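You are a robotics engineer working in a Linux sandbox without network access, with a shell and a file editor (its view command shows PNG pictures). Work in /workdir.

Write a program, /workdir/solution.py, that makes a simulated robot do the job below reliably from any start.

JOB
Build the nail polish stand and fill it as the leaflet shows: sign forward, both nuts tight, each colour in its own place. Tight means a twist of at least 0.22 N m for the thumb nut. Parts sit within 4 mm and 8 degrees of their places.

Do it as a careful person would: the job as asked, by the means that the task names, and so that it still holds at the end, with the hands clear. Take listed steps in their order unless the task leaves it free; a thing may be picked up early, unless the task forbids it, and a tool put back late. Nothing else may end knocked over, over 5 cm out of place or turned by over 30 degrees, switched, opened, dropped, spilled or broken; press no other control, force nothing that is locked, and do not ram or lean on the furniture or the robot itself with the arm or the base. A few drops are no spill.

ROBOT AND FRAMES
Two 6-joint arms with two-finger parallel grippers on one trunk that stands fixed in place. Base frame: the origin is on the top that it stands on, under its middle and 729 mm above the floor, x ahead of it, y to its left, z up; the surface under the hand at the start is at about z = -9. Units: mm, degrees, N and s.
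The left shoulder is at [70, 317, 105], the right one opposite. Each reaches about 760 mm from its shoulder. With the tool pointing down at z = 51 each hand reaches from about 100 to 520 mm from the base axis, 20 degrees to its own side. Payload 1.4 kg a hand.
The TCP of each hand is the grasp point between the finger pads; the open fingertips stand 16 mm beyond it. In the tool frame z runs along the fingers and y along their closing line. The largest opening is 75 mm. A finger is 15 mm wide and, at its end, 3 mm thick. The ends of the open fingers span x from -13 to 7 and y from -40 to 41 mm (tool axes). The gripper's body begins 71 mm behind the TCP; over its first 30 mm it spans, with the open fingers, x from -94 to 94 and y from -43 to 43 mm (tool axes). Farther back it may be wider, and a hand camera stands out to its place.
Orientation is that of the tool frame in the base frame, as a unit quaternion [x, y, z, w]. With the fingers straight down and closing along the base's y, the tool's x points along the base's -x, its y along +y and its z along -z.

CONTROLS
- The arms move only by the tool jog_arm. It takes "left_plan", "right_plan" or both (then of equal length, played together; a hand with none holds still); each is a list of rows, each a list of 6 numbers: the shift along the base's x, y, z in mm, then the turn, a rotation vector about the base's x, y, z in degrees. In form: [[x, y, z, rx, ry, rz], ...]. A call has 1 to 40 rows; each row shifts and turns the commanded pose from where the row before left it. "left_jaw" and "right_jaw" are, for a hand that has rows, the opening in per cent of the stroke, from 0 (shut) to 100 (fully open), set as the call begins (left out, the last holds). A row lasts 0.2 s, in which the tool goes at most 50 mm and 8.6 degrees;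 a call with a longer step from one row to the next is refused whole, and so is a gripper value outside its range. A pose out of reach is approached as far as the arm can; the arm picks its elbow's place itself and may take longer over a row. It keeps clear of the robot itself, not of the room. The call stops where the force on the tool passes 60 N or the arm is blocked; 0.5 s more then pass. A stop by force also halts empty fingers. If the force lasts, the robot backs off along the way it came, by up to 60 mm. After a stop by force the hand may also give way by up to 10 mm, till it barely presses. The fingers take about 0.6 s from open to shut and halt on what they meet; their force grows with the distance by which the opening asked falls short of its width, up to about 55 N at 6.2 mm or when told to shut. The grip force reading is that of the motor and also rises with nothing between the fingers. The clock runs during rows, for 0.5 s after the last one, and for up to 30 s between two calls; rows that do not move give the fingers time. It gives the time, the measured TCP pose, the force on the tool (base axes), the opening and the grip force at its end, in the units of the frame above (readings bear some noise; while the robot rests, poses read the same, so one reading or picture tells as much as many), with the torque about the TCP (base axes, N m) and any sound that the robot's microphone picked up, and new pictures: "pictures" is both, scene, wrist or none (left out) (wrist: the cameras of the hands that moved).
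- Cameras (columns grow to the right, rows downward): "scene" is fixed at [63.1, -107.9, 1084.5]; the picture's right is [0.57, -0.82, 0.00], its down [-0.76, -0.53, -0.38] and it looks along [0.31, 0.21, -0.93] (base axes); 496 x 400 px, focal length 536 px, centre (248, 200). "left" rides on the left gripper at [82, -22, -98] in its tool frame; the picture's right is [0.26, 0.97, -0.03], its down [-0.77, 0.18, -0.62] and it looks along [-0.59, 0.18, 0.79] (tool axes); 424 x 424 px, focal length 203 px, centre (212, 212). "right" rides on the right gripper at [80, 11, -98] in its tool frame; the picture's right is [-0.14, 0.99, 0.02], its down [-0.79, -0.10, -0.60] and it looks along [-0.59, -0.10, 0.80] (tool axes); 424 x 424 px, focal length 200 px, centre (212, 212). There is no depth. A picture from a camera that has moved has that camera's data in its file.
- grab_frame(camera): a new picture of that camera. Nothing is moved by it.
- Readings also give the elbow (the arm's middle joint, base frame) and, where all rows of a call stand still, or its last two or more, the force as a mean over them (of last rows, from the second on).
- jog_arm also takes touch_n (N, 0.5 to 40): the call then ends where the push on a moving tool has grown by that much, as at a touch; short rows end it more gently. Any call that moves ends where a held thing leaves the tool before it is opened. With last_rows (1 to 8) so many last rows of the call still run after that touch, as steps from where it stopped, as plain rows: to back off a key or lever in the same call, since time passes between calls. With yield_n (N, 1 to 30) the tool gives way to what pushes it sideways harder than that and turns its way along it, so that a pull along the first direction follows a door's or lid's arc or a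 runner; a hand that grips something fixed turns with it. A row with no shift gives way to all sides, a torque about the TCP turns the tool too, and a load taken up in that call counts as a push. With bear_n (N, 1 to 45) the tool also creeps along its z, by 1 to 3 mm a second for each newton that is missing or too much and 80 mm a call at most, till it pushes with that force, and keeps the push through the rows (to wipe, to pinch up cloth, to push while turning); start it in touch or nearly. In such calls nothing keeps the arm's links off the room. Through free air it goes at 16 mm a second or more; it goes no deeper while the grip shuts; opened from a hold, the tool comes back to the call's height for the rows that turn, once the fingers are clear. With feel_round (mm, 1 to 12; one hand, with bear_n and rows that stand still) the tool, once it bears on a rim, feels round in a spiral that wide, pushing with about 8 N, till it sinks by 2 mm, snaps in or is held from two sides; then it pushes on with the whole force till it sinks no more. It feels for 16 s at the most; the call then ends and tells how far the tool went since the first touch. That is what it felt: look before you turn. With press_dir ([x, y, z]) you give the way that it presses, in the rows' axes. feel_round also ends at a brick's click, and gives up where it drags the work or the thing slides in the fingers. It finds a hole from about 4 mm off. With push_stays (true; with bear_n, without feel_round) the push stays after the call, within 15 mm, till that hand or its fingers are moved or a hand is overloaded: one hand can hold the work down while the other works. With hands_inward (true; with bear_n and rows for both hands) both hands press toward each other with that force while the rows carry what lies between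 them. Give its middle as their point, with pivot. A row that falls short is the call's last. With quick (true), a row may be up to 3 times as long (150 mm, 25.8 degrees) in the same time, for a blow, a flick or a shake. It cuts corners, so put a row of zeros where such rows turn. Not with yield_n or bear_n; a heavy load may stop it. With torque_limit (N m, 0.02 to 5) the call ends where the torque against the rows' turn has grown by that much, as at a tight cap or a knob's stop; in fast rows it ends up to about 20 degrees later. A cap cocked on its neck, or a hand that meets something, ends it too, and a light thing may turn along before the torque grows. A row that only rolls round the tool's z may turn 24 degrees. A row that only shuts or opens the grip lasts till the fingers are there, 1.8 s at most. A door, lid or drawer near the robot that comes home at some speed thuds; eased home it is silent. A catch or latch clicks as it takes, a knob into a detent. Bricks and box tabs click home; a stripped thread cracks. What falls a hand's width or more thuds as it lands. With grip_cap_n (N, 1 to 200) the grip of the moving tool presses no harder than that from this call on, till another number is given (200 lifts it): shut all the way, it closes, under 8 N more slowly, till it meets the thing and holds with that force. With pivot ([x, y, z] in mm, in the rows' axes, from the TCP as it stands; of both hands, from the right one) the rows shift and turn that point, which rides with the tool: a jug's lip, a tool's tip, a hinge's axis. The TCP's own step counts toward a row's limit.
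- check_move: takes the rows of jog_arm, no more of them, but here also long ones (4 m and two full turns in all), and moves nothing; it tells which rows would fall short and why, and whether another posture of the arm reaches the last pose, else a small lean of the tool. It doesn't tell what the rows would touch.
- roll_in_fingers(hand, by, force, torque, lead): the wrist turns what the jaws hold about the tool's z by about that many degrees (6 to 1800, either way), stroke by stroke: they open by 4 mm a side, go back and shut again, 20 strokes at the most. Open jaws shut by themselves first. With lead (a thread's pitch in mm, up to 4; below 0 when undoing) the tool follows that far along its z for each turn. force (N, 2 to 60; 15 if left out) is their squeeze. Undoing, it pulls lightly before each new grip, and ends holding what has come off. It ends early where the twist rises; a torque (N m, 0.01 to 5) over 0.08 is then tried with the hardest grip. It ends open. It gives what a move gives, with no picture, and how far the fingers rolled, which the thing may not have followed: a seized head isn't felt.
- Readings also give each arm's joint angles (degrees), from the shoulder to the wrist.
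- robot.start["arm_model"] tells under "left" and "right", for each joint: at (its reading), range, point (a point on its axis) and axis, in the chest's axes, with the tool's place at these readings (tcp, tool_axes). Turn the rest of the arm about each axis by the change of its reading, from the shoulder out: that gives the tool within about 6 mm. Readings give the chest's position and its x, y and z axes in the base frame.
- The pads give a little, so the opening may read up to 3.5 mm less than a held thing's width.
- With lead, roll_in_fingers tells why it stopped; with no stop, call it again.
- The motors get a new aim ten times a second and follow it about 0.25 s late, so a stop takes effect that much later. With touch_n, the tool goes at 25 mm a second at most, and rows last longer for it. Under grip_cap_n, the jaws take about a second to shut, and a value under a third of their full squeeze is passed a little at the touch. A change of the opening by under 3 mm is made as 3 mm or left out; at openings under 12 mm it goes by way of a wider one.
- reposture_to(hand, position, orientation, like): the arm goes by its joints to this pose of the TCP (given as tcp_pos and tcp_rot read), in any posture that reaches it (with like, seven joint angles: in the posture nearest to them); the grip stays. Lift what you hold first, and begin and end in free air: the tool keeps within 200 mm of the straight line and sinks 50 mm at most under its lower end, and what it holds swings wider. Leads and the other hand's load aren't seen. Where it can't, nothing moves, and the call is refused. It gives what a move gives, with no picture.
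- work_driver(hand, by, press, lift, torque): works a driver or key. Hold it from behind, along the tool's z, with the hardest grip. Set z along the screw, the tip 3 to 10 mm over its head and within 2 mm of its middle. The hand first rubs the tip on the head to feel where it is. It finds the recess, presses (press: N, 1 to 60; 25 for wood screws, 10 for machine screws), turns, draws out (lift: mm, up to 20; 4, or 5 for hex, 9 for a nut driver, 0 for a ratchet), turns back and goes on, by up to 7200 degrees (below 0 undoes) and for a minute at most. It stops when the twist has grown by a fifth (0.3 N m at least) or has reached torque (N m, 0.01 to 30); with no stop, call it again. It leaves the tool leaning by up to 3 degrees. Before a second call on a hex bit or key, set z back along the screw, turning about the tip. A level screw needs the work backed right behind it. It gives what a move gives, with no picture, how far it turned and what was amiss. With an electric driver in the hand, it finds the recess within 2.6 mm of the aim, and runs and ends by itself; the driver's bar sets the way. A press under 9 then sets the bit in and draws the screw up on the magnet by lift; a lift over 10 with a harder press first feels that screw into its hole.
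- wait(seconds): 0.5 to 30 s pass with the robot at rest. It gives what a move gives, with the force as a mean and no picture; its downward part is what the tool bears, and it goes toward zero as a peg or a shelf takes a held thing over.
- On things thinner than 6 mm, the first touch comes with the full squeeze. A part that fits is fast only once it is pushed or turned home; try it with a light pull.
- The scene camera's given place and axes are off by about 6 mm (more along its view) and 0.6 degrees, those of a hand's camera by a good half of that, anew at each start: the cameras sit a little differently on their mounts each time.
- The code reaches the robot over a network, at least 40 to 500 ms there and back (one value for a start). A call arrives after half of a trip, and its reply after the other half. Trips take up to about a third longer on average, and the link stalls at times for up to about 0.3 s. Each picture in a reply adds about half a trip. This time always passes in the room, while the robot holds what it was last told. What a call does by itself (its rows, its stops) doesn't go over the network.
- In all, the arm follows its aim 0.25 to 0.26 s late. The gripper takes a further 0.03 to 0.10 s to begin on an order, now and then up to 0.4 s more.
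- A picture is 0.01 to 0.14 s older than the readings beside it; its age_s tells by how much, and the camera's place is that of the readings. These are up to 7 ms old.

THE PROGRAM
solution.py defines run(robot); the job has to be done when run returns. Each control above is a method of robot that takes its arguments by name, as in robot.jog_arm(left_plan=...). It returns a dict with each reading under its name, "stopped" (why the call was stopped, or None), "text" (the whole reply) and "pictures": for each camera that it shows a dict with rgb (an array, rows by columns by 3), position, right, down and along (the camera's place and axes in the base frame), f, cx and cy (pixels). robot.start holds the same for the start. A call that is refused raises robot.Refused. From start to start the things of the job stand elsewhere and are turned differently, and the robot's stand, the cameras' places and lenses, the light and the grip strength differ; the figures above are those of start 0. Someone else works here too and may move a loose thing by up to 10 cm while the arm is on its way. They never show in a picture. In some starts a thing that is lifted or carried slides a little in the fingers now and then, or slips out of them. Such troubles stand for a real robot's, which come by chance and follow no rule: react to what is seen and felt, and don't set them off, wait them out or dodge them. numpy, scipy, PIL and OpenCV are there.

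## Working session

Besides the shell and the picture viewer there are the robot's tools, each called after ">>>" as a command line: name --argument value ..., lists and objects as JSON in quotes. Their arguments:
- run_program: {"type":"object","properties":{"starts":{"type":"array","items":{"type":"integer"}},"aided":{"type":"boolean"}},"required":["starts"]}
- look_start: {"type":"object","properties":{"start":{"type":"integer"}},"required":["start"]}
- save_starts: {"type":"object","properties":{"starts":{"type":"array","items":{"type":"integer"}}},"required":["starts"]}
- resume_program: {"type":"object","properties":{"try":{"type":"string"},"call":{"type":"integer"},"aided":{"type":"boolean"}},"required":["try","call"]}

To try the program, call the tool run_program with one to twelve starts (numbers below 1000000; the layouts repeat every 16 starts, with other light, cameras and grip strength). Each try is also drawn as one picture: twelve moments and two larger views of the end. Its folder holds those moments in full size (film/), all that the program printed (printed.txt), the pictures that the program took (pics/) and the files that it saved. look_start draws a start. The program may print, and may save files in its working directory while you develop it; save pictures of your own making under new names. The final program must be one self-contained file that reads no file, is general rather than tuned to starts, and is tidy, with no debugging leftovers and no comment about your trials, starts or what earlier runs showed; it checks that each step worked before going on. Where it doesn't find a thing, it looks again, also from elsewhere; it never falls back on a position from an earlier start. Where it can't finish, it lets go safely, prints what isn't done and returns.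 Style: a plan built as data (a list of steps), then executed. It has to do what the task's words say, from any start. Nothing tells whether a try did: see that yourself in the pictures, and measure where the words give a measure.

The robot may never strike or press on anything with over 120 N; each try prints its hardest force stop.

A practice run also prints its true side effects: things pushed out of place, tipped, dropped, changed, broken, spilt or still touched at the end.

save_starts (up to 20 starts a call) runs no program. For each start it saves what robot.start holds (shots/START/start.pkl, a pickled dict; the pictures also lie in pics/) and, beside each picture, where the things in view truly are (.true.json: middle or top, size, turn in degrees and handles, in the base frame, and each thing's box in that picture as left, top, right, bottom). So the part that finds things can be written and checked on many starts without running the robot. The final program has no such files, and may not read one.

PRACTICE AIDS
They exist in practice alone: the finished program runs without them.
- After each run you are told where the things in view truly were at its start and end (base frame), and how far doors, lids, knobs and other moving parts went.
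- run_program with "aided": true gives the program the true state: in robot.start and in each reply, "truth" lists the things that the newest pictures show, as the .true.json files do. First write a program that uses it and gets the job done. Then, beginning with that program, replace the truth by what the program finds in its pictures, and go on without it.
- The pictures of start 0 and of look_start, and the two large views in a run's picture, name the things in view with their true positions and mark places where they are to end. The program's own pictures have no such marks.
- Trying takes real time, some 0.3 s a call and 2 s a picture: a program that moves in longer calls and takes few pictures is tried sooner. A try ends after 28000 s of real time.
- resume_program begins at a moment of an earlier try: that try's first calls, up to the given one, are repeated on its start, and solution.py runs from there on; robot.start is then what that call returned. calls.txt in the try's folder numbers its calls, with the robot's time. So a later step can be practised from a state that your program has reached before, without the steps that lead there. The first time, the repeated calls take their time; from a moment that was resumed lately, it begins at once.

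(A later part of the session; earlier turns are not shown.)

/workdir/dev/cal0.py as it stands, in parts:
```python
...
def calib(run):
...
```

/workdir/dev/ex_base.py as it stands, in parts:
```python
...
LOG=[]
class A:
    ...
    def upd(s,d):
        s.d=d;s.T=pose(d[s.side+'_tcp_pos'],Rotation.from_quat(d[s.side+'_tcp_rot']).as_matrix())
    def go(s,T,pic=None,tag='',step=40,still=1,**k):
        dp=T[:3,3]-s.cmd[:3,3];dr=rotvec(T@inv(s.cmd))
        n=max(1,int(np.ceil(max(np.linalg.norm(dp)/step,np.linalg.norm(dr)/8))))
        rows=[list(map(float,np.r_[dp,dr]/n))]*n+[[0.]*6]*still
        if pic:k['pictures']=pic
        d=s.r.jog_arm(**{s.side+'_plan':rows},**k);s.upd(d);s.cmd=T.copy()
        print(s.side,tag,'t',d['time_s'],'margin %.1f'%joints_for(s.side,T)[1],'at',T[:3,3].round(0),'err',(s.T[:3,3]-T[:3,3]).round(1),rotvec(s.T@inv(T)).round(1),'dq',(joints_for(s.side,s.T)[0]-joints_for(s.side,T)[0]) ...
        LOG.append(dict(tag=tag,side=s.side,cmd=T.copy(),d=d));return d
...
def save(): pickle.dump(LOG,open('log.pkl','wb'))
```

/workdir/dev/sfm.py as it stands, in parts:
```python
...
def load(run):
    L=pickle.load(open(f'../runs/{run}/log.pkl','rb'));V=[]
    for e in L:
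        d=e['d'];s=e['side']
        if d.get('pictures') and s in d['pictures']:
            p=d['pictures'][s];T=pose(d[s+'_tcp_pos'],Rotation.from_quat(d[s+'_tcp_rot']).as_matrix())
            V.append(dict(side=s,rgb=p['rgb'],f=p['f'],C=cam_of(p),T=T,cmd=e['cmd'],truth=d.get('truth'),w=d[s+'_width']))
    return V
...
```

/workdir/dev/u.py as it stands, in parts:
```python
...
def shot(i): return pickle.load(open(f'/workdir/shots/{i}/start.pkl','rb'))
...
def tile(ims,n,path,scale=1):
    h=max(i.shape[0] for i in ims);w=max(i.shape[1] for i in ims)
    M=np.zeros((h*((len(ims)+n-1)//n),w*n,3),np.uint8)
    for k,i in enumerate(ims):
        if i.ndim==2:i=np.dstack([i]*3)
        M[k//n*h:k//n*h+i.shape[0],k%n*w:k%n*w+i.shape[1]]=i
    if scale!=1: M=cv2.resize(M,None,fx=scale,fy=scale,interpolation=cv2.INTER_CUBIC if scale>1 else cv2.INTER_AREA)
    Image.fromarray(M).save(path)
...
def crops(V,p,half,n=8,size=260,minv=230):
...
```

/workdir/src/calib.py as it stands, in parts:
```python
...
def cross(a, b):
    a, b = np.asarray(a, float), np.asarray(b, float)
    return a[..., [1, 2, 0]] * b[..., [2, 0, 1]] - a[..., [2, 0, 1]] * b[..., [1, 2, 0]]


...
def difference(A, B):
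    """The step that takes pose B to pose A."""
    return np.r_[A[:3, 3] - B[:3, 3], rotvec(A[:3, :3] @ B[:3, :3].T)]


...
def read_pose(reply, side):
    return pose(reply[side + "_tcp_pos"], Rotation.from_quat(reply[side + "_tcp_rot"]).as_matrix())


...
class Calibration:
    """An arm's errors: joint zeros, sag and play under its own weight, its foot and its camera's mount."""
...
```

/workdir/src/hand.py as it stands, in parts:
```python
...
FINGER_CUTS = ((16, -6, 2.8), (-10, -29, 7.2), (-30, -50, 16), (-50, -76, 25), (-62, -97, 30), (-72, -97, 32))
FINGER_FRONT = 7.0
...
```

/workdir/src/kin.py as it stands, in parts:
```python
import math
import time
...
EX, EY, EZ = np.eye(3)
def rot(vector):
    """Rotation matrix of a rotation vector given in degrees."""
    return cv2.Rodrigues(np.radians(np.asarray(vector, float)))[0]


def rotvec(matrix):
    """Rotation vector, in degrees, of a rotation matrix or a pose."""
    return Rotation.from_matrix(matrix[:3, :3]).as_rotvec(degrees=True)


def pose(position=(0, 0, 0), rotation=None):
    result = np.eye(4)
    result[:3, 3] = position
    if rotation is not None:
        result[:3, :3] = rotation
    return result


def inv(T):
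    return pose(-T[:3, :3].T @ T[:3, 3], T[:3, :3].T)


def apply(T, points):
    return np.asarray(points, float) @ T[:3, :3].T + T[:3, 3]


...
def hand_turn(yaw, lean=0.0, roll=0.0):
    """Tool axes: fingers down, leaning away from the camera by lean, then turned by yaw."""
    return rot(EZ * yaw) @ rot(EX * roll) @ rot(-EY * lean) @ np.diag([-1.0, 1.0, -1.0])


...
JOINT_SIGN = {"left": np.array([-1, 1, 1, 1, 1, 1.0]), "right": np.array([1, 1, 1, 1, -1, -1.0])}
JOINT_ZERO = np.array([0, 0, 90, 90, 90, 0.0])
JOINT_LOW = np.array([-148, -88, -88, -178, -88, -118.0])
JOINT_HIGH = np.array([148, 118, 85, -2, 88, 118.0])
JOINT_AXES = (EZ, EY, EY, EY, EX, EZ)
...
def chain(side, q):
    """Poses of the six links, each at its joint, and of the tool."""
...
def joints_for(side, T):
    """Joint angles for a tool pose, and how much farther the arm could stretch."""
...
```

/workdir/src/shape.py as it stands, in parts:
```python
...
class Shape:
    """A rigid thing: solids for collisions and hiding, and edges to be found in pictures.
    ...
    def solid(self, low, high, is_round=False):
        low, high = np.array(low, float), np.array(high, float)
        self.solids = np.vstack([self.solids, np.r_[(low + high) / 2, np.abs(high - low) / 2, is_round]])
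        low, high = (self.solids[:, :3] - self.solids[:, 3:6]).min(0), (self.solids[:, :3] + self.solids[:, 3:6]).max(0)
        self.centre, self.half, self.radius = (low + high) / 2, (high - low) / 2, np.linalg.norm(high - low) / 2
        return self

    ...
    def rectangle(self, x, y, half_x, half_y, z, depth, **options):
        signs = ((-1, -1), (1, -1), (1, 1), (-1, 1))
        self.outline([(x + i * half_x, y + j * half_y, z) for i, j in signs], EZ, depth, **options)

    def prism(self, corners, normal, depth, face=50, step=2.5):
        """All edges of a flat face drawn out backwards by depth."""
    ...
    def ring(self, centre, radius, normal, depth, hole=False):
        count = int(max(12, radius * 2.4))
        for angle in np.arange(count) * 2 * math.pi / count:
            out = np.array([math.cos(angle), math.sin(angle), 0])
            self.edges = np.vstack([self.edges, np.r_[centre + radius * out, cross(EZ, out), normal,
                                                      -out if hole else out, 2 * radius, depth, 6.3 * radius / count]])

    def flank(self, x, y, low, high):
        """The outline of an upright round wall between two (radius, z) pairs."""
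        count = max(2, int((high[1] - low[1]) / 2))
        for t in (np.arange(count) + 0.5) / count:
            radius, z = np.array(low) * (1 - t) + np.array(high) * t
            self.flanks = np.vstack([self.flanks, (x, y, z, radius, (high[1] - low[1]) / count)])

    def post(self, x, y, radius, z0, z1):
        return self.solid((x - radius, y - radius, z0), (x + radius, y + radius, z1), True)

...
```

```bash
cd /workdir/dev && grep -A2 -B1 touch ../runs/007_start0/printed.txt | cut -c1-230; cat > m5.py <<'E'
from u import *
exec(open('../src/kin.py').read()+open('../src/calib.py').read())
L=pickle.load(open(f'../runs/007_start0/log.pkl','rb'));side='right'
X=[];Y=[]
for e in L:
    if e['tag'] not in('p','up','down'):continue
    d=e['d'];T=read_pose(d,side);q=joints_for(side,T)[0];qc=joints_for(side,e['cmd'])[0]
    F=chain(side,q);ax=np.array([f[:3,:3]@a for f,a in zip(F,JOINT_AXES)]);p=np.array([f[:3,3] for f in F[:6]])
    tau=-((cross(ax,(T[:3,3]-p)/1000)@d[side+'_force'])+ax@d[side+'_torque'])
    X.append(qc-q);Y.append(tau)
    if len(X)<31:print((e['cmd']-T)[:3,3],qc-q,tau)
print([e['d']['text'] for e in L if e['tag']=='touch'][0][:400])
E
python3 m5.py
```

```text
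right  t 5.6 margin 118.3 at [270. -50.  40.] err [2.8 1.6 4.9] [ 0.3 -0.7 -0.8] dq [-0.11 -0.31 -0.84  0.42 -0.34 -0.7 ] F [0.7, 0.1, 1.2] None
right touch t 8.0 margin 134.5 at [270. -50.   0.] err [ 0.6 -1.  20.9] [-0.1 -0.3 -0.7] dq [-0.12 -1.83 -2.39  4.11 -0.3  -0.6 ] F [-0.9, -0.9, -0.4] stopped in row 8 (right hand): the force on the tool changed by as much as was 
right still t 9.8 margin 127.2 at [271. -51.  21.] err [0.1 0.1 0.1] [0. 0. 0.] dq [-0.    0.02 -0.06  0.03  0.    0.  ] F [-0.7, 0.1, 0.3] None
right up t 11.1 margin 113.4 at [270. -50.  51.] err [-0.8 -2.5 -8.9] [-1.1  0.9  0.1] dq [-0.15  1.25  0.55 -0.42  0.01  0.21] F [0.1, -0.7, -1.1] None
--
right  t 43.7 margin 252.2 at [270. -50.  40.] err [-0.4  2.7  4.5] [ 0.2 -0.3  0.6] dq [ 0.37 -0.31 -0.67  0.61  0.04  0.22] F [-0.6, 0.1, 1.5] None
right touch t 45.8 margin 274.4 at [270. -50.   0.] err [ 0.3  3.9 23. ] [ 0.2 -0.4  0.5] dq [ 0.51 -2.78 -3.32  5.7  -0.21  0.1 ] F [-0.5, 1.4, 0.7] stopped in row 6 (right hand): the force on the tool changed by as much as was a
right still t 47.5 margin 261.2 at [270. -46.  23.] err [-0.1  0.   0. ] [0. 0. 0.] dq [ 0.02 -0.01  0.01  0.   -0.01 -0.01] F [-0.9, 0.6, 0.5] None
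right up t 48.9 margin 244.1 at [270. -50.  53.] err [-2.9 -4.1 -6. ] [-1.   0.8  0.2] dq [-0.12  0.31  0.68  0.24  0.17  0.31] F [-1.0, -0.6, -1.0] None
--
right  t 82.0 margin 165.9 at [270. -50.  40.] err [-2.1  0.3  3.8] [0.5 0.3 0.9] dq [ 0.04 -0.66 -0.08  0.44  0.66  0.74] F [0.1, -0.1, 0.8] None
right touch t 84.2 margin 185.0 at [270. -50.   0.] err [-2.8  1.1 21.8] [0.4 0.4 1. ] dq [ 0.18 -2.3  -2.5   4.58  0.73  0.7 ] F [-0.1, 1.0, 2.4] stopped in row 7 (right hand): the force on the tool changed by as much as was aske
right still t 85.9 margin 176.3 at [267. -49.  22.] err [ 0.1  0.  -0.1] [0. 0. 0.] dq [-0.01  0.02 -0.   -0.02  0.    0.01] F [-0.7, 0.1, 1.6] None
right up t 87.3 margin 159.6 at [270. -50.  52.] err [-2.4 -1.2 -8.1] [-0.5  1.   0.5] dq [-0.03  0.88  0.81 -0.74  0.5   0.47] F [-0.2, 0.7, -0.9] None
[0.8 2.5 8.9] [ 0.15 -1.25 -0.55  0.42 -0.01 -0.21] [ 0.17 -0.36 -0.35 -0.05  0.08 -0.02]
[0.  2.  8.4] [ 0.15 -1.03 -0.7   0.55  0.09 -0.21] [ 0.28 -0.1  -0.07  0.03  0.12  0.02]
[-1.9 -0.7 -2.4] [ 0.15 -0.02  0.64 -0.36 -0.01 -0.21] [ 0.13  0.38  0.33 -0.01  0.1  -0.04]
[-2.4 -1.8 -3.5] [ 0.08 -0.04  0.96 -0.56  0.04 -0.13] [ 0.21  0.23 -0.06 -0.28  0.08 -0.01]
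[-1.8 -1.6 -3.7] [ 0.03  0.1   0.81 -0.55  0.04 -0.08] [ 0.    0.28  0.18 -0.06  0.02  0.06]
[-2.  -1.6 -4.3] [ 0.09  0.17  0.85 -0.62 -0.06 -0.25] [ 0.23  1.14  0.84 -0.06  0.16 -0.02]
[-2.  -1.8 -9. ] [ 0.07  0.51  1.5  -1.6  -0.06 -0.23] [ 0.08  1.85  1.73  0.3   0.07 -0.01]
[ -2.   -2.  -18.6] [ 0.05  1.27  2.71 -3.57 -0.06 -0.21] [-0.1   4.23  3.52  0.26 -0.07  0.07]
[  5.5   6.1 -18.4] [-0.08  2.25  0.86 -4.03  0.08  0.03] [ 0.25  2.89  1.13 -1.03  0.09  0.01]
[ -9.   -9.2 -18.7] [ 0.12  1.68  2.63 -1.29  0.01 -0.33] [ 0.02  3.66  2.89 -0.01  0.04  0.02]
[  4.4  -7.8 -18.2] [-0.94  2.49  1.07 -1.75 -0.96  0.39] [-0.49  2.99  1.72 -0.61 -0.27  0.12]
[ -8.4   5.2 -18.6] [ 0.7   2.41  1.16 -2.26  1.51 -1.8 ] [ 0.51  2.75  1.28 -0.85  0.37 -0.14]
[-2.6 -0.9 -9. ] [-0.45  1.4   0.33 -0.42  1.24 -0.49] [-0.14  0.95 -0.03 -0.76  0.    0.  ]
[ 1.1 -0.2 -0.9] [-0.42  0.38 -0.3   0.14  0.35 -0.51] [-0.03 -0.46 -1.13 -0.71  0.02  0.02]
[2.  1.5 8.4] [-0.36 -1.26 -0.43  0.26  0.35 -0.57] [-0.26 -0.05 -0.18 -0.1  -0.1   0.03]
[2.9 4.1 6. ] [ 0.12 -0.31 -0.68 -0.24 -0.17 -0.31] [-0.08 -0.33 -0.65 -0.31 -0.03  0.04]
[1.5 3.3 5.8] [ 0.21 -0.43 -0.54 -0.16 -0.17 -0.39] [ 0.01 -0.5  -0.65 -0.24 -0.01  0.05]
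[ 0.1  0.9 -3.3] [ 0.13  0.41  0.48 -0.96 -0.15 -0.31] [-0.2   0.28  0.45  0.19 -0.1   0.01]
[ 0.1  0.9 -4.4] [ 0.13  0.64  0.58 -1.29 -0.15 -0.31] [-0.25  0.15 -0.1  -0.17 -0.14  0.07]
[ 0.6  1.2 -3.2] [ 0.05  0.55  0.42 -1.19 -0.06 -0.26] [-0.07  0.36  0.63  0.27 -0.03  0.03]
[ 0.4  0.6 -4.9] [-0.04  0.73  0.65 -1.49  0.07 -0.11] [-0.19  0.4   0.45  0.13 -0.1   0.04]
[-0.9 -0.7 -9.4] [ 0.08  1.3   1.03 -1.86 -0.17 -0.36] [-0.06  1.26  1.15  0.25  0.01  0.03]
[ -3.7  -4.7 -19. ] [-0.05  2.59  1.62 -2.16 -0.04 -0.26] [ 0.01  2.88  1.63 -0.08 -0.01  0.01]
[ -0.2  -0.8 -18.5] [ 0.04  3.33  0.86 -2.6  -0.25 -0.17] [ 0.02  3.69  1.16 -0.75 -0.    0.02]
[-14.6 -16.4 -18.9] [ 0.3   0.82  1.6   2.81 -0.46 -0.42] [0.22 1.91 2.33 0.99 0.07 0.04]
[ -1.6 -15.1 -18.6] [-0.42  2.34  0.55  1.38 -2.1   0.55] [-0.32  2.05  1.26  0.1  -0.24  0.11]
[-13.5  -3.  -18.8] [ 0.89  2.61  0.48  0.96  0.92 -1.24] [ 0.69  2.36  1.56  0.19  0.43 -0.18]
[-7.5 -8.  -9.4] [-0.06  0.92 -0.13  2.71  0.33 -0.03] [-0.28  0.35  0.2   0.04 -0.12  0.09]
[-2.9 -2.6  0. ] [ 0.01 -0.12 -0.45  1.74  0.17  0.04] [-0.16 -0.17 -0.03  0.09 -0.06  0.02]
[2.8 4.1 7.1] [ 0.03 -0.39 -0.9   0.11  0.1  -0.03] [-0.09 -0.18 -0.12  0.06 -0.05  0.06]
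time_s: 8.0
left_tcp_pos: [160.7, 542.6, 125.2]
left_tcp_rot: [-0.001, 1.0, 0.009, -0.001]
left_force: [0.2, -0.5, 0.3]
left_torque: [-0.01, 0.01, 0.0]
left_width: 75.0
left_finger_force: 0.0
left_joint angles: [-58.8, 1.5, 0.0, 103.0, 74.6, 90.7, -58.7]
left_elbow: [74.0, 323.0, 369.0]
right_tcp_pos: [270.6, -51.0, 20.9]
right_tcp_rot: [-0.417, 0.909, -0.002, 0.002]
right_force: [-0.9, -0.9, -0.4
```

```bash
cd /workdir/dev; cat > ex5.py <<'E'
def run(robot):
    np.set_printoptions(suppress=True,linewidth=200)
    R=A(robot,'right')
    try:
        T=pose([330,-250,160],hand_turn(30,25));R.go(T);q=joints_for('right',T)[0]
        for s in [1.5]+[.12]*14+[-.12]*24+[.12]*20:
            q=q+s;R.go(chain('right',q)[-1],tag='s',still=0)
        for k in range(6):
            q=q+np.random.default_rng(k).uniform(-2,2,6);rows=[];last=R.cmd
            b=np.array([.35,.9,.9,.7,.6,.6])
            for a in list(np.linspace(1.5,.6,10))+[0]:
                T=chain('right',q+b*a*(-1)**(len(rows)//2))[-1];rows+=[list(map(float,np.r_[T[:3,3]-last[:3,3],rotvec(T@inv(last))])),[0.]*6];last=T
            d=robot.jog_arm(right_plan=rows);R.cmd=last;R.upd(d);LOG.append(dict(tag='d',side='right',cmd=last,d=d))
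    finally: save()
E
sed -i 's/^        print(s.side/        0 and print(s.side/' ex_base.py; cat ../src/kin.py ex_base.py ex5.py > ../solution.py
```

```text
(no output)
```

>>> run_program --starts '[5]' --aided true

```text
start 5: the program ran to its end; ended at 82 s after 66 calls; force stops 0; side effects: none; picture: runs/008_start5/film.png
truly, at the start (base frame, mm): stepped side middle [440.0, 62.0, 87.0], turned -12.0 degrees; stepped side middle [520.0, 51.0, 87.0], turned -12.0 degrees; polish shelf middle [229.0, -306.0, 21.0], turned 83.0 degrees; polish shelf middle [304.0, -344.0, 21.0], turned 70.0 degrees; polish shelf middle [375.0, -345.0, 21.0], turned 72.0 degrees; header sign middle [453.0, -346.0, 36.0], turned 70.0 degrees; display polish bottle middle [528.0, 168.0, 40.0], turned -57.0 degrees; display polish bottle middle [349.0, 300.0, 40.0], turned 128.0 degrees; display polish bottle middle [512.0, 208.0, 40.0], turned 175.0 degrees; display polish bottle middle [469.0, 182.0, 40.0], turned -152.0 degrees; display polish bottle middle [289.0, 321.0, 40.0], turned 119.0 degrees; display polish bottle middle [453.0, 396.0, 40.0], turned 30.0 degrees; display polish bottle middle [444.0, 282.0, 40.0], turned -119.0 degrees; display polish bottle middle [527.0, 295.0, 40.0], turned 13.0 degrees; display polish bottle middle [417.0, 324.0, 40.0], turned -42.0 degrees; display polish bottle middle [495.0, 380.0, 40.0], turned -150.0 degrees
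truly, at the end (base frame, mm): stepped side middle [440.0, 62.0, 87.0], turned -12.0 degrees; stepped side middle [520.0, 51.0, 87.0], turned -12.0 degrees; polish shelf middle [229.0, -306.0, 21.0], turned 83.0 degrees; polish shelf middle [304.0, -344.0, 21.0], turned 70.0 degrees; polish shelf middle [375.0, -345.0, 21.0], turned 72.0 degrees; header sign middle [453.0, -346.0, 36.0], turned 70.0 degrees; display polish bottle middle [528.0, 168.0, 40.0], turned -57.0 degrees; display polish bottle middle [349.0, 300.0, 40.0], turned 128.0 degrees; display polish bottle middle [512.0, 208.0, 40.0], turned 175.0 degrees; display polish bottle middle [469.0, 182.0, 40.0], turned -152.0 degrees; display polish bottle middle [289.0, 321.0, 40.0], turned 119.0 degrees; display polish bottle middle [453.0, 396.0, 40.0], turned 30.0 degrees; display polish bottle middle [444.0, 282.0, 40.0], turned -119.0 degrees; display polish bottle middle [527.0, 295.0, 40.0], turned 13.0 degrees; display polish bottle middle [417.0, 324.0, 40.0], turned -42.0 degrees; display polish bottle middle [495.0, 380.0, 40.0], turned -150.0 degrees
```

```bash
cd /workdir/dev && cat > m6.py <<'E'
from u import *
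exec(open('../src/kin.py').read()+open('../src/calib.py').read())
L=pickle.load(open(f'../runs/008_start5/log.pkl','rb'));side='right';p=None
for e in L:
    d=e['d'];q=joints_for(side,read_pose(d,side))[0];qc=joints_for(side,e['cmd'])[0]
    if p is not None:print(e['tag'],' '.join('%4d'%x for x in (qc-q)*100),' |',' '.join('%4d'%x for x in (q-p)*100))
    p=q
E
python3 m6.py
```

```text
s    0   27  110  -22   62   70  |  143   86  115  104  149  129
s    0   39   74  -11   45   73  |   12    0   48    1   29    9
s    7   43   76   -6   65   48  |    3    8    9    6   -8   36
s   14   39   44    2   34   33  |    5   16   44    3   42   26
s   28   43   49   16   42   16  |   -2    8    7   -2    4   28
s   36   28   64   21   19    1  |    3   26   -3    7   34   26
s   32    5   49    1   19    0  |   15   35   26   31   12   13
s   42    5   38    0   23    0  |    2   11   23   13    7   12
s   42   27   33   20   38   12  |   11   -9   17   -8   -2    0
s   20   35   38   21   56   10  |   34    4    6   11   -6   13
s   40   16   58   12   19  -19  |   -8   30   -7   20   49   42
s   38   34   35   32   37    3  |   13   -5   34   -8   -5  -10
s   34   28   60   10   17  -15  |   16   17  -12   34   32   30
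s   22   24   50   26   24   -5  |   23   16   21   -4    4    1
s    1   40   46   43   42   12  |   32   -3   15   -5   -5   -5
s   -9   16   44   10   32   -3  |    0   11   -9   21   -1    3
s   12    0   35   -4   16  -11  |  -33    4   -3    2    3   -3
s   -1  -11   24  -15    5  -21  |    2    0    0    0    0   -2
s  -16  -23   12  -26    5  -32  |    2    0    0    0  -11   -1
s    5  -30   -3  -34  -24  -49  |  -33   -5    3   -4   17    5
s   -4  -39  -17  -45  -24  -53  |   -2   -3    2   -1  -11   -7
s  -24  -63   -6  -76  -19  -46  |    7   11  -23   19  -16  -19
s   -2  -56  -43  -36  -37  -28  |  -33  -18   25  -52    5  -30
s  -17  -46  -42  -45  -30  -39  |    2  -22  -12   -3  -18    0
s  -25  -36  -43  -39  -20  -16  |   -4  -21  -11  -17  -22  -34
s  -16  -59  -29  -55  -36  -25  |  -20   11  -26    4    4   -3
s  -34  -45  -39  -35  -32  -42  |    6  -26   -1  -32  -16    4
s  -13  -66  -15  -53  -49  -36  |  -33    9  -36    5    4  -17
s  -11  -66  -25  -56  -42  -48  |  -13  -12   -1   -8  -19    0
s    7  -58  -33  -56  -49  -44  |  -30  -19   -3  -12   -4  -16
s   -1  -59  -54  -44  -40  -48  |   -3  -10    9  -24  -20   -7
s  -31  -64  -29  -55    2    0  |   18   -7  -37   -1  -55  -61
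s   -5  -72  -43  -62  -32  -33  |  -38   -3    2   -4   22   22
s  -20  -81  -21  -71  -10  -22  |    2   -2  -34   -3  -34  -22
s  -12  -16  -42  -36  -27  -35  |  -20  -77    8  -46    5    0
s  -21  -28  -45  -47  -41  -48  |   -2    0   -8   -1    1    1
s  -10  -37  -28  -29  -37  -36  |  -23   -2  -28  -29  -16  -24
s   -3  -53  -35  -44  -40  -43  |  -19    3   -5    3   -9   -4
s  -19  -40  -25  -26   -6  -19  |    4  -24  -21  -30  -45  -36
s    2  -26  -15  -16  -12  -28  |   -9   -2    1    2   18   20
s   -2  -13   -6   -1   -7   -9  |   16    0    2   -2    7   -6
s   21   -1    7    5    0   -8  |  -11    0   -1    4    4   10
s    5    0   25    1   20    5  |   27   10   -6   16   -8   -1
s   25   11   37   10    4    0  |   -8    0    0    2   28   17
s   24   21   45    8   35   22  |   12    2    4   14  -19  -10
s   19   30   59   18   33    5  |   17    2   -2    1   13   28
s   23   26   59   22   29   25  |    8   15   11    7   16   -8
s    8   44   32   46   38   40  |   27   -5   39  -11    3   -3
s   32   -5   60    2   13   -6  |  -11   61  -16   56   36   59
s   26    9   51   11   32    8  |   17   -3   21    2   -6   -3
s   25   22   43   19   37   21  |   12   -1   20    3    6    0
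s   15   19   51    2   41    3  |   21   14    4   29    7   29
s   18   15   56    1   38   27  |    9   16    6   12   15  -11
s   10   23   63   10   52   21  |   20    3    4    3   -1   17
s   13   35   51   24   46   42  |    8    0   24   -1   17   -9
s   15   44   35   36   21    8  |    9    2   27    0   37   46
s    9   44   20   43   41   22  |   18   12   26    4   -8   -2
s   13   47   28   32   47   31  |    8    9    4   23    5    2
s   27   35   37   28    9   -6  |   -2   23    2   16   50   50
d    6    8  -46   14  -14   16  |   75  -65  -99 -179  148  142
d   12   -2  -14   -5   -2  -14  |   -1  191 -174  199  -86    0
d   33  -49   49  -12  -19  -26  | -115  -33   61 -156   56  103
d   -9    8   -9    6   12    6  | -122 -163  179   14 -193  -59
d   13    1   13  -46  -11  -28  |  154   12  168 -114   66  -14
d   -4  -27   12   -9   -8    2  |  139  152    7 -123 -181  -78
```

```bash
cd /workdir/dev && cat > m6.py <<'E'
from u import *
exec(open('../src/kin.py').read()+open('../src/calib.py').read())
L=pickle.load(open(f'../runs/008_start5/log.pkl','rb'));side='right';p=None
for e in L[:40]:
    d=e['d'];T=read_pose(d,side);ja=np.delete(d['right_joint angles'],2);q=(ja-JOINT_ZERO)*JOINT_SIGN[side];q[3]=ja[3]-180+0
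    if p is not None:print(' '.join('%5.2f'%x for x in difference(e['cmd'],pc)),'|',' '.join('%5.2f'%x for x in difference(T,p)),'|',' '.join('%4.1f'%x for x in ja-pj),d['right_tcp_rot'])
    p=T;pc=e['cmd'];pj=ja
E
python3 m6.py; sed -n 3,6p ../runs/008_start5/calls.txt
```

```text
-12.06  8.59 -15.33  0.20  4.33  3.42 | -9.30  8.90 -10.50  0.47  2.97  3.18 |  1.5  0.8  1.2  1.0 -1.4 -1.2 [-0.272, 0.943, 0.068, 0.181]
-1.01  0.66 -1.17  0.02  0.35  0.27 | -2.10  1.00 -2.40  0.16  0.51  0.31 |  0.0  0.0  0.5  0.0 -0.4 -0.3 [-0.274, 0.943, 0.071, 0.177]
-1.02  0.65 -1.16  0.02  0.35  0.27 | -0.40 -0.40 -0.90 -0.22  0.14  0.35 |  0.1  0.1  0.2  0.1  0.0 -0.3 [-0.277, 0.942, 0.07, 0.175]
-1.03  0.65 -1.16  0.02  0.35  0.27 | -1.90  1.00 -2.90  0.21  0.64  0.44 |  0.0  0.1  0.4  0.0 -0.4 -0.2 [-0.28, 0.942, 0.074, 0.17]
-1.03  0.64 -1.15  0.02  0.35  0.27 |  0.00 -0.20 -0.70 -0.06  0.07  0.26 |  0.1  0.1  0.0  0.1  0.0 -0.3 [-0.282, 0.941, 0.074, 0.169]
-1.04  0.64 -1.14  0.02  0.35  0.27 | -0.10  1.00 -0.90  0.20  0.29  0.40 |  0.0  0.2  0.0  0.0 -0.3 -0.2 [-0.285, 0.941, 0.077, 0.167]
-1.05  0.63 -1.13  0.02  0.35  0.27 | -2.30  0.60 -3.00 -0.08  0.91  0.32 |  0.2  0.4  0.3  0.3 -0.1 -0.1 [-0.287, 0.941, 0.079, 0.159]
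-1.05  0.63 -1.12  0.02  0.35  0.27 | -1.40  0.00 -1.70 -0.04  0.46  0.16 |  0.0  0.1  0.3  0.0 -0.1 -0.2 [-0.288, 0.941, 0.08, 0.155]
-1.06  0.62 -1.12  0.02  0.35  0.27 | -0.50  0.40 -0.40 -0.02 -0.01  0.11 |  0.1 -0.1  0.1  0.0  0.0  0.0 [-0.289, 0.941, 0.08, 0.155]
-1.07  0.62 -1.11  0.02  0.35  0.27 | -1.00  1.10 -0.60 -0.14  0.18  0.45 |  0.3  0.1  0.0  0.2  0.0 -0.1 [-0.293, 0.941, 0.08, 0.153]
-1.07  0.61 -1.10  0.02  0.35  0.27 | -0.40  0.70 -0.90  0.29  0.41  0.45 |  0.0  0.3  0.0  0.1 -0.4 -0.3 [-0.296, 0.94, 0.084, 0.15]
-1.08  0.61 -1.09  0.02  0.35  0.26 | -1.20  0.30 -1.40 -0.07  0.22  0.02 |  0.1  0.0  0.3  0.0  0.0  0.0 [-0.296, 0.94, 0.084, 0.148]
-1.08  0.60 -1.08  0.02  0.35  0.26 | -1.10  1.30 -0.20  0.16  0.37  0.54 |  0.1  0.0  0.0  0.2 -0.4 -0.4 [-0.3, 0.939, 0.087, 0.145]
-1.09  0.60 -1.07  0.02  0.35  0.26 | -0.90  1.00 -1.70 -0.03  0.34  0.26 |  0.3  0.3  0.0  0.1  0.1  0.0 [-0.302, 0.939, 0.088, 0.142]
-1.10  0.59 -1.07  0.02  0.35  0.26 | -0.80  1.20 -0.60 -0.06  0.07  0.26 |  0.2  0.0  0.2  0.0  0.0  0.0 [-0.304, 0.938, 0.088, 0.141]
 1.10 -0.59  1.07 -0.02 -0.35 -0.26 | -0.40 -0.20 -0.10 -0.07  0.22  0.02 |  0.0  0.1 -0.1  0.1  0.0  0.0 [-0.304, 0.938, 0.088, 0.139]
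 1.09 -0.60  1.07 -0.02 -0.35 -0.26 |  0.40 -1.30  0.00  0.04  0.05 -0.36 | -0.3  0.0  0.0  0.1 -0.1  0.0 [-0.301, 0.939, 0.088, 0.139]
 1.08 -0.60  1.08 -0.02 -0.35 -0.26 |  0.00  0.10  0.00  0.00  0.00  0.00 |  0.1  0.0  0.1 -0.1  0.1  0.0 [-0.301, 0.939, 0.088, 0.139]
 1.08 -0.61  1.09 -0.02 -0.35 -0.26 |  0.10 -0.20  0.00 -0.11 -0.03 -0.02 | -0.1  0.0 -0.1  0.1  0.0  0.1 [-0.301, 0.939, 0.087, 0.139]
 1.07 -0.61  1.10 -0.02 -0.35 -0.27 |  0.30 -1.00  0.10  0.16 -0.04 -0.24 | -0.2  0.0  0.0 -0.1  0.0  0.0 [-0.299, 0.94, 0.088, 0.14]
 1.07 -0.62  1.11 -0.02 -0.35 -0.27 |  0.00 -0.40  0.00 -0.09 -0.02 -0.12 |  0.0  0.0  0.0  0.0  0.2  0.1 [-0.298, 0.94, 0.087, 0.14]
 1.06 -0.62  1.12 -0.02 -0.35 -0.27 |  0.10  0.00  0.50 -0.14  0.10 -0.15 |  0.0 -0.1  0.0  0.0  0.0  0.0 [-0.297, 0.941, 0.086, 0.139]
 1.05 -0.63  1.12 -0.02 -0.35 -0.27 |  1.30 -0.90 -0.20  0.21 -0.37 -0.61 | -0.3  0.0  0.0 -0.3 -0.1  0.4 [-0.292, 0.942, 0.086, 0.143]
 1.05 -0.63  1.13 -0.02 -0.35 -0.27 |  0.60 -0.30  1.50 -0.11 -0.41 -0.03 |  0.0 -0.3  0.0  0.0  0.2  0.0 [-0.292, 0.941, 0.084, 0.146]
 1.04 -0.64  1.14 -0.02 -0.35 -0.27 |  1.10 -0.40  1.50 -0.04 -0.45 -0.43 |  0.0 -0.2 -0.2 -0.2  0.3  0.4 [-0.289, 0.942, 0.082, 0.15]
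 1.03 -0.64  1.15 -0.02 -0.35 -0.27 |  1.10 -0.60  0.80  0.07 -0.09 -0.23 | -0.2  0.1 -0.2  0.0 -0.1  0.0 [-0.287, 0.942, 0.082, 0.151]
 1.03 -0.65  1.16 -0.02 -0.35 -0.27 |  1.30  0.00  1.30 -0.06 -0.63  0.06 |  0.0 -0.3  0.0 -0.3  0.2  0.0 [-0.288, 0.941, 0.08, 0.156]
 1.02 -0.65  1.16 -0.02 -0.35 -0.27 |  1.50 -1.00  1.40  0.13 -0.16 -0.48 | -0.3  0.1 -0.3  0.0  0.0  0.1 [-0.284, 0.942, 0.08, 0.158]
 1.01 -0.66  1.17 -0.02 -0.35 -0.27 |  0.60 -1.10  0.60 -0.14 -0.25 -0.19 | -0.1 -0.1 -0.1 -0.1  0.2  0.0 [-0.283, 0.943, 0.078, 0.16]
 1.01 -0.66  1.18 -0.02 -0.35 -0.27 |  0.80 -1.30  1.10  0.06 -0.32 -0.48 | -0.3 -0.2  0.0 -0.1  0.0  0.3 [-0.279, 0.943, 0.077, 0.163]
 1.00 -0.66  1.19 -0.02 -0.35 -0.27 |  0.70 -0.60  0.10 -0.13 -0.27 -0.16 |  0.0 -0.1  0.0 -0.2  0.3  0.0 [-0.278, 0.943, 0.075, 0.165]
 0.99 -0.67  1.20 -0.02 -0.35 -0.27 |  1.30 -0.10  2.10 -0.27 -0.40 -0.57 |  0.0 -0.1 -0.3 -0.1  0.4  0.5 [-0.274, 0.944, 0.071, 0.168]
 0.99 -0.67  1.20 -0.02 -0.35 -0.27 |  0.40 -1.20  0.10  0.16 -0.07 -0.10 | -0.3  0.0  0.0  0.0 -0.1 -0.1 [-0.273, 0.944, 0.072, 0.169]
 0.98 -0.68  1.21 -0.02 -0.35 -0.27 |  1.50 -0.50  1.80 -0.19 -0.40 -0.30 |  0.0  0.0 -0.4  0.0  0.2  0.2 [-0.271, 0.944, 0.069, 0.172]
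 0.97 -0.68  1.22 -0.02 -0.35 -0.27 |  1.20 -0.60  3.20  0.23 -1.13 -0.18 | -0.1 -0.7  0.1 -0.4  0.0  0.0 [-0.27, 0.943, 0.068, 0.182]
 0.96 -0.69  1.23 -0.02 -0.35 -0.27 |  0.40  0.00  0.50  0.03 -0.11 -0.01 |  0.0  0.0 -0.2  0.0  0.0  0.0 [-0.27, 0.943, 0.068, 0.183]
 0.96 -0.69  1.24 -0.02 -0.35 -0.27 |  2.50 -1.00  1.80  0.02 -0.57 -0.51 | -0.3 -0.1 -0.2 -0.3  0.1  0.2 [-0.266, 0.943, 0.066, 0.188]
 0.95 -0.70  1.24 -0.02 -0.35 -0.27 |  0.30 -1.10  0.10 -0.07  0.01 -0.27 | -0.1  0.0  0.0  0.0  0.2  0.1 [-0.264, 0.944, 0.065, 0.188]
 0.94 -0.70  1.25 -0.02 -0.35 -0.28 |  1.90 -0.60  2.40 -0.19 -0.75 -0.46 | -0.1 -0.3 -0.2 -0.4  0.3  0.3 [-0.261, 0.944, 0.061, 0.194]
3 3.7 s jog_arm
4 4.5 s jog_arm
5 5.4 s jog_arm
6 6.2 s jog_arm
```

```bash
cd /workdir/dev; cat > m2.py <<'E'
from u import *
O=pickle.load(open('views.pkl','rb'))
ims=crops(O[1]['V'],[119,-95,-8],30,5)+crops(O[2]['V'],[137,70,-8],30,5)
tile(ims,5,'../v/a.png')
E
python3 m2.py
```

```text
(no output)
```

View /workdir/v/a.png

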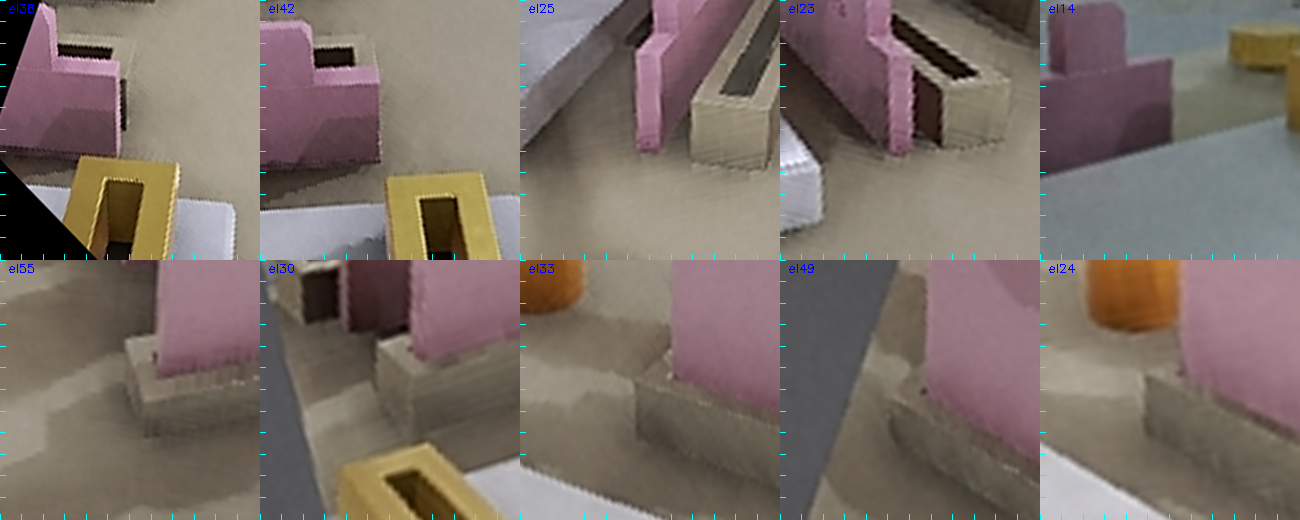

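```bash
cd /workdir
cat > src/parts.py <<'E'


# ---------------------------------------------------------------- the kit

# The stand's frame lies on the middle of the base's top, with x to the back and y to the left.
BOARD_TOP, TABLE_TOP = -16.3, -28.3
RAIL_Y, RAIL_TOP = 100.0, 15.6
STEPS = ((35.0, 76.0), (-9.0, 51.0), (-53.0, 26.0))
STUD_X, POST_TOP, STUD_TOP = 67.0, 146.0, 164.0
POCKETS_Y = (67.5, 22.5, -22.5, -67.5)
SHELF_TOP, POCKET_FLOOR, SIGN_BAR = 11.0, 4.0, 6.0
LEAFLET_POSE = pose((248.2, 0, 0), rot(EY * 30))


def base_shape():
    shape = Shape("gold").box((-90.1, -119.8, -13.5), (89.2, 119.8, 0))
    shape.rectangle(-82.2, 0, 4.1, 50, 0, 0)
    for y in (-RAIL_Y, RAIL_Y):
        shape.box((-81.2, y - 9, 0), (81.2, y + 9, RAIL_TOP), face=6)
        shape.rectangle(0, y, 75.45, 3.2, RAIL_TOP, 14, face=6, hole=True)
    return shape


def side_shape():
    shape = Shape("pink").solid((59, -3, 0), (75, 3, POST_TOP)).post(STUD_X, 0, 2.3, POST_TOP, STUD_TOP)
    shape.flank(STUD_X, 0, (2.2, POST_TOP + 3), (2.2, STUD_TOP - 2))
    corners = [(-75, 0), (75, 0), (75, POST_TOP), (59, POST_TOP)]
    for x, z in STEPS:
        corners += [(corners[-1][0], z), (x + 8, z), (x + 8, z + 11.7), (x + 6.5, z + 13.2),
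                    (x - 6.5, z + 13.2), (x - 8, z + 11.7), (x - 8, z), (x - 22, z)]
        shape.solid((x - 22, -3, 0), (75, 3, z)).solid((x - 8, -3, z), (x + 8, 3, z + 12.5))
    shape.prism([(x, -3, z) for x, z in corners], -EY, 6)
    return shape


def shelf_shape():
    shape = Shape("white").box((-21, -111, 0), (21, 111, SHELF_TOP))
    for y in POCKETS_Y:
        shape.ring((0, y, SHELF_TOP), 14.56, EZ, 7, hole=True)
    for y in (-RAIL_Y, RAIL_Y):
        shape.rectangle(0, y, 8.6, 3.6, SHELF_TOP, 11, hole=True)
    return shape


def sign_shape():
    shape = Shape("pink").box((-9, -111, 0), (9, 111, SIGN_BAR)).box((-2.3, -64.8, SIGN_BAR), (2.3, 64.8, 41.8))
    for y in (-RAIL_Y, RAIL_Y):
        shape.ring((0, y, SIGN_BAR), 3.2, EZ, 6, hole=True)
    return shape


def nut_shape():
    shape = Shape("gold").post(0, 0, 12.5, 4, 14).post(0, 0, 6, 0, 4)
    shape.ring((0, 0, 14), 12.5, EZ, 10)
    shape.ring((0, 0, 14), 2.55, EZ, 10, hole=True)
    shape.ring((0, 0, 4), 12.5, -EZ, 10)
    shape.flank(0, 0, (12.5, 5), (12.5, 13))
    return shape


def bottle_shape(colour):
    shape = Shape(colour).post(0, 0, 13.3, 1, 34).post(0, 0, 7.6, 34, 50).post(0, 0, 6.6, 50, 69)
    shape.flank(0, 0, (13.7, 5), (13.7, 29))
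    shape.flank(0, 0, (7.9, 40), (6.6, 67))
    shape.ring((0, 0, 1), 13.2, -EZ, 30)
    shape.ring((0, 0, 38), 8, -EZ, 30)
    shape.ring((0, 0, 69), 6.5, EZ, 30)
    return shape


def bench_shape():
    shape = Shape(None).solid((-600, -1500, -100), (900, 1200, TABLE_TOP))
    shape.solid((-112, -560, TABLE_TOP), (218, 315, BOARD_TOP))
    for x in (137, 199):
        shape.solid((x - 9, -93, BOARD_TOP), (x + 9, 69, 0))
    return shape


BASE, SIDE, SHELF, SIGN, NUT, BENCH = base_shape(), side_shape(), shelf_shape(), sign_shape(), nut_shape(), bench_shape()
LEAFLET = Shape(None).solid((0, -117, -30), (60, 303, 277))
E
cat >> src/hand.py <<'E'


# ---------------------------------------------------------------- the room that an arm takes

FINGER_LEVELS = (16, 11, 6, 0, -6, -13, -21, -30, -40, -51, -62)
LINK_SHAPES = {0: Shape(None).post(0, 0, 58, -105, 45),
               1: Shape(None).post(0, 0, 48, -35, 300),
               2: Shape(None).solid((-40, -42, -38), (60, 42, 95)).solid((60, -38, 25), (278, 38, 95)),
               3: Shape(None).solid((-33, -33, -107), (82, 33, 0))}
LINK_BALLS = {1: [(0, 0, z, 48) for z in (130, 200, 264)],
              2: [(x, 0, 60, 42) for x in (45, 95, 145, 195, 245)],
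              3: [(0, 0, -74, 36), (62, 0, -74, 36), (50, 0, -30, 30)]}


def finger_cut(z):
    """The x of a finger's back edge and its thickness at this z."""
    levels, backs, widths = np.array(FINGER_CUTS[::-1], float).T
    return np.interp(z, levels, backs), np.interp(z, levels, widths)


def camera_middle(mount):
    return apply(mount, (0, 0, -16))


@functools.lru_cache(None)
def gripper_balls(width):
    balls = []
    for z in FINGER_LEVELS:
        back, thick = finger_cut(z)
        for x in np.linspace(back, FINGER_FRONT, 3 + int(-back / 14)):
            balls += [(x, way * (width / 2 + y), z, 0) for way in (-1, 1) for y in (0, thick)]
    balls += [(x, y, z, 10) for x in np.linspace(-88, -1, 6) for y in np.linspace(-36, 36, 6) for z in (-72, -96)]
    balls += [(x, y, -84, 10) for x in (-88, -1) for y in np.linspace(-36, 36, 6)]
    return np.array(balls + [(-44, 0, z, 31) for z in (-105, -122, -140)], float)


def hand_balls(width, mount):
    """Balls (x, y, z, radius) in the tool frame that stand for a hand with its camera."""
    camera = camera_middle(mount)
    stalk = [(*(t * camera + (1 - t) * np.array([-20, 0, -120])), 12) for t in (0.2, 0.35, 0.5, 0.65, 0.8)]
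    return np.vstack([gripper_balls(round(width)), stalk, (*camera, 21)])


def hand_shape(width, mount):
    camera = camera_middle(mount)
    shape = Shape(None).solid((-97, -45, -105), (8, 45, -63)).post(-44, 0, 30, -166, -105)
    shape.solid(camera - 17, camera + 17).solid((-20, min(camera[1], 0) - 8, -130), (camera[0], max(camera[1], 0) + 8, -106))
    for low, high in zip(FINGER_LEVELS, FINGER_LEVELS[1:]):
        back, thick = finger_cut(high)
        for way in (-1, 1):
            shape.solid((back, way * (width / 2 - 0.5), low + 1), (FINGER_FRONT + 1, way * (width / 2 + thick + 1), high))
    return shape


def moved_balls(T, balls):
    balls = np.asarray(balls, float)
    return np.c_[apply(T, balls[:, :3]), balls[:, 3]]


class Obstacles:
    """The solids of several (shape, pose) pairs."""

    FAR = 40.0

    def __init__(self, placed):
        self.centre = np.vstack([apply(T, shape.solids[:, :3]) for shape, T in placed])
        self.axes = np.array([T[:3, :3] for shape, T in placed for _ in shape.solids])
        solids = np.vstack([shape.solids for shape, _ in placed])
        self.half, self.is_round = solids[:, 3:6], solids[:, 6] > 0
        self.extent = np.einsum("nij,nj->ni", np.abs(self.axes), self.half) + self.FAR

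    def gap(self, balls):
        """The least distance between the balls and the solids, FAR at most."""
        low, high = (balls[:, :3] - balls[:, 3:]).min(0), (balls[:, :3] + balls[:, 3:]).max(0)
        near = ((self.centre + self.extent > low) & (self.centre - self.extent < high)).all(1)
        if not near.any():
            return self.FAR
        offset = np.abs(self.axes[near].transpose(0, 2, 1) @ (balls[:, :3].T - self.centre[near, :, None]))
        is_round = self.is_round[near]
        offset[is_round, 0], offset[is_round, 1] = np.hypot(offset[is_round, 0], offset[is_round, 1]), -99
        offset -= self.half[near, :, None]
        distance = np.sqrt((np.maximum(offset, 0) ** 2).sum(1)) + np.minimum(offset.max(1), 0)
        return min(self.FAR, (distance - balls[:, 3]).min())
E
sed -i 's/^import math$/import functools\nimport math/' src/kin.py
cat > dev/m7.py <<'E'
from u import *
for f in 'kin calib shape edges estimate hand parts'.split():exec(open(f'../src/{f}.py').read())
SURVEY = {"left": ((230, 420, 230, 70, 22), (300, 470, 235, 105, 32), (340, 450, 230, 15, 32), (220, 400, 270, -25, 32),
                   (390, 330, 230, -50, 45), (170, 300, 235, 0, 18), (330, 250, 230, 40, 35), (240, 170, 230, -30, 18),
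                   (330, 130, 230, 10, 38), (290, 190, 235, -90, 35)),
          "right": ((210, -330, 230, 0, 18), (330, -430, 230, 20, 35), (330, -380, 230, -55, 32), (400, -280, 230, 0, 28),
                    (300, -300, 250, 65, 40), (200, -200, 230, 20, 20), (330, -150, 230, -20, 38), (350, -130, 230, 50, 35),
                    (230, -110, 240, 45, 25), (280, -200, 235, 90, 38))}
st=shot(0)
for s in SIDES:
    c=Calibration(s,st)
    for x,y,z,yaw,lean in SURVEY[s]:
        T=pose((x,y,z),hand_turn(yaw,lean));q,sp=joints_for(s,T);b=moved_balls(T,hand_balls(75,c.mount));print(s,q.round(0),round(sp),round(min((q-JOINT_LOW).min(),(JOINT_HIGH-q).min())),(b[:,2]-b[:,3]).min().round())
for i in range(16):
    st=shot(i);print(i,[(np.round(st[s+'_tcp_pos']),Calibration(s,st).mount[:3,3].round()) for s in SIDES])
E
cd dev; python3 m7.py | sed 's/array//g'
```

```text
left [ 32. -17.   4.  -5.  13.  36.] 115 3 213.0
left [ 26.   5. -16.   4.  31.  78.] 64 -6 218.0
left [ 31.  -6.  -2. -24.  -8. -13.] 100 22 213.0
left [ 47. -16.  -6.  11. -30. -69.] 87 -13 253.0
left [ 19.   1.  -6. -15. -41. -62.] 88 13 214.0
left [  0. -33.  10.   5.  -0.   0.] 134 -7 218.0
left [-21.  -8.  -1. -10.  30.  56.] 102 8 213.0
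left [-36. -13.   1.  -6.   2.   6.] 106 4 213.0
left [-42.  -4.  -3. -20.  29.  45.] 97 18 213.0
left [-12.  -6.  -4.   2. -34. -75.] 92 -4 218.0
right [-12. -26.   9.  -0.   4.  11.] 129 -2 213.0
right [-35.  -5.  -3. -14.  28.  50.] 96 12 213.0
right [ -9.  -8.  -0. -15. -22. -41.] 104 13 213.0
right [  4.   3. -11. -20.  -2.  -3.] 76 18 213.0
right [-18.  -7.  -5.   7.  40.  80.] 90 -9 233.0
right [ 37. -24.   8.  -3.  -6. -16.] 127 1 213.0
right [ 40.  -3.  -4. -15. -32. -54.] 94 13 213.0
right [ 26.  -4.  -2. -27.  13.  20.] 97 25 213.0
right [ 49. -11.  -1. -12.  -2.  -3.] 100 10 223.0
right [ 8. -8. -2.  3. 38. 79.] 100 -5 218.0
0 [(([161., 543., 125.]), ([ 82., -21., -98.])), (([ 397., -295.,  124.]), ([ 80.,  12., -98.]))]
1 [(([397., 295., 114.]), ([ 79., -10., -94.])), (([ 395., -296.,  120.]), ([ 80.,  16., -95.]))]
2 [(([189., 630., 111.]), ([ 79., -19., -96.])), (([ 397., -295.,  118.]), ([ 85.,  23., -99.]))]
3 [(([397., 295., 124.]), ([ 77., -22., -93.])), (([ 399., -296.,  126.]), ([ 80.,  23., -97.]))]
4 [(([397., 295., 113.]), ([ 84., -16., -97.])), (([ 397., -295.,  118.]), ([ 87.,  15., -99.]))]
5 [(([396., 295., 112.]), ([ 85., -22., -96.])), (([ 396., -295.,  118.]), ([ 87.,  15., -97.]))]
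6 [(([161., 542., 130.]), ([ 81., -16., -93.])), (([ 396., -296.,  120.]), ([ 85.,  13., -94.]))]
7 [(([206., 623., 105.]), ([ 84., -11., -95.])), (([ 396., -295.,  119.]), ([ 80.,  14., -98.]))]
8 [(([189., 629., 110.]), ([ 80., -16., -96.])), (([ 396., -295.,  119.]), ([ 75.,  14., -94.]))]
9 [(([190., 628., 119.]), ([ 84., -18., -98.])), (([ 397., -295.,  119.]), ([ 83.,  13., -99.]))]
10 [(([205., 522., 112.]), ([ 81., -21., -98.])), (([ 396., -295.,  118.]), ([ 75.,  18., -96.]))]
11 [(([396., 295., 113.]), ([ 82., -16., -95.])), (([ 396., -296.,  119.]), ([ 85.,  15., -95.]))]
12 [(([182., 534., 119.]), ([ 82., -19., -94.])), (([ 397., -295.,  125.]), ([ 76.,  16., -95.]))]
13 [(([161., 538., 142.]), ([ 79., -22., -97.])), (([ 398., -295.,  121.]), ([ 82.,  16., -93.]))]
14 [(([159., 538., 138.]), ([ 85., -12., -96.])), (([ 399., -295.,  127.]), ([ 84.,  19., -96.]))]
15 [(([248., 603., 103.]), ([ 83., -20., -94.])), (([ 397., -295.,  119.]), ([ 78.,  20., -94.]))]
```

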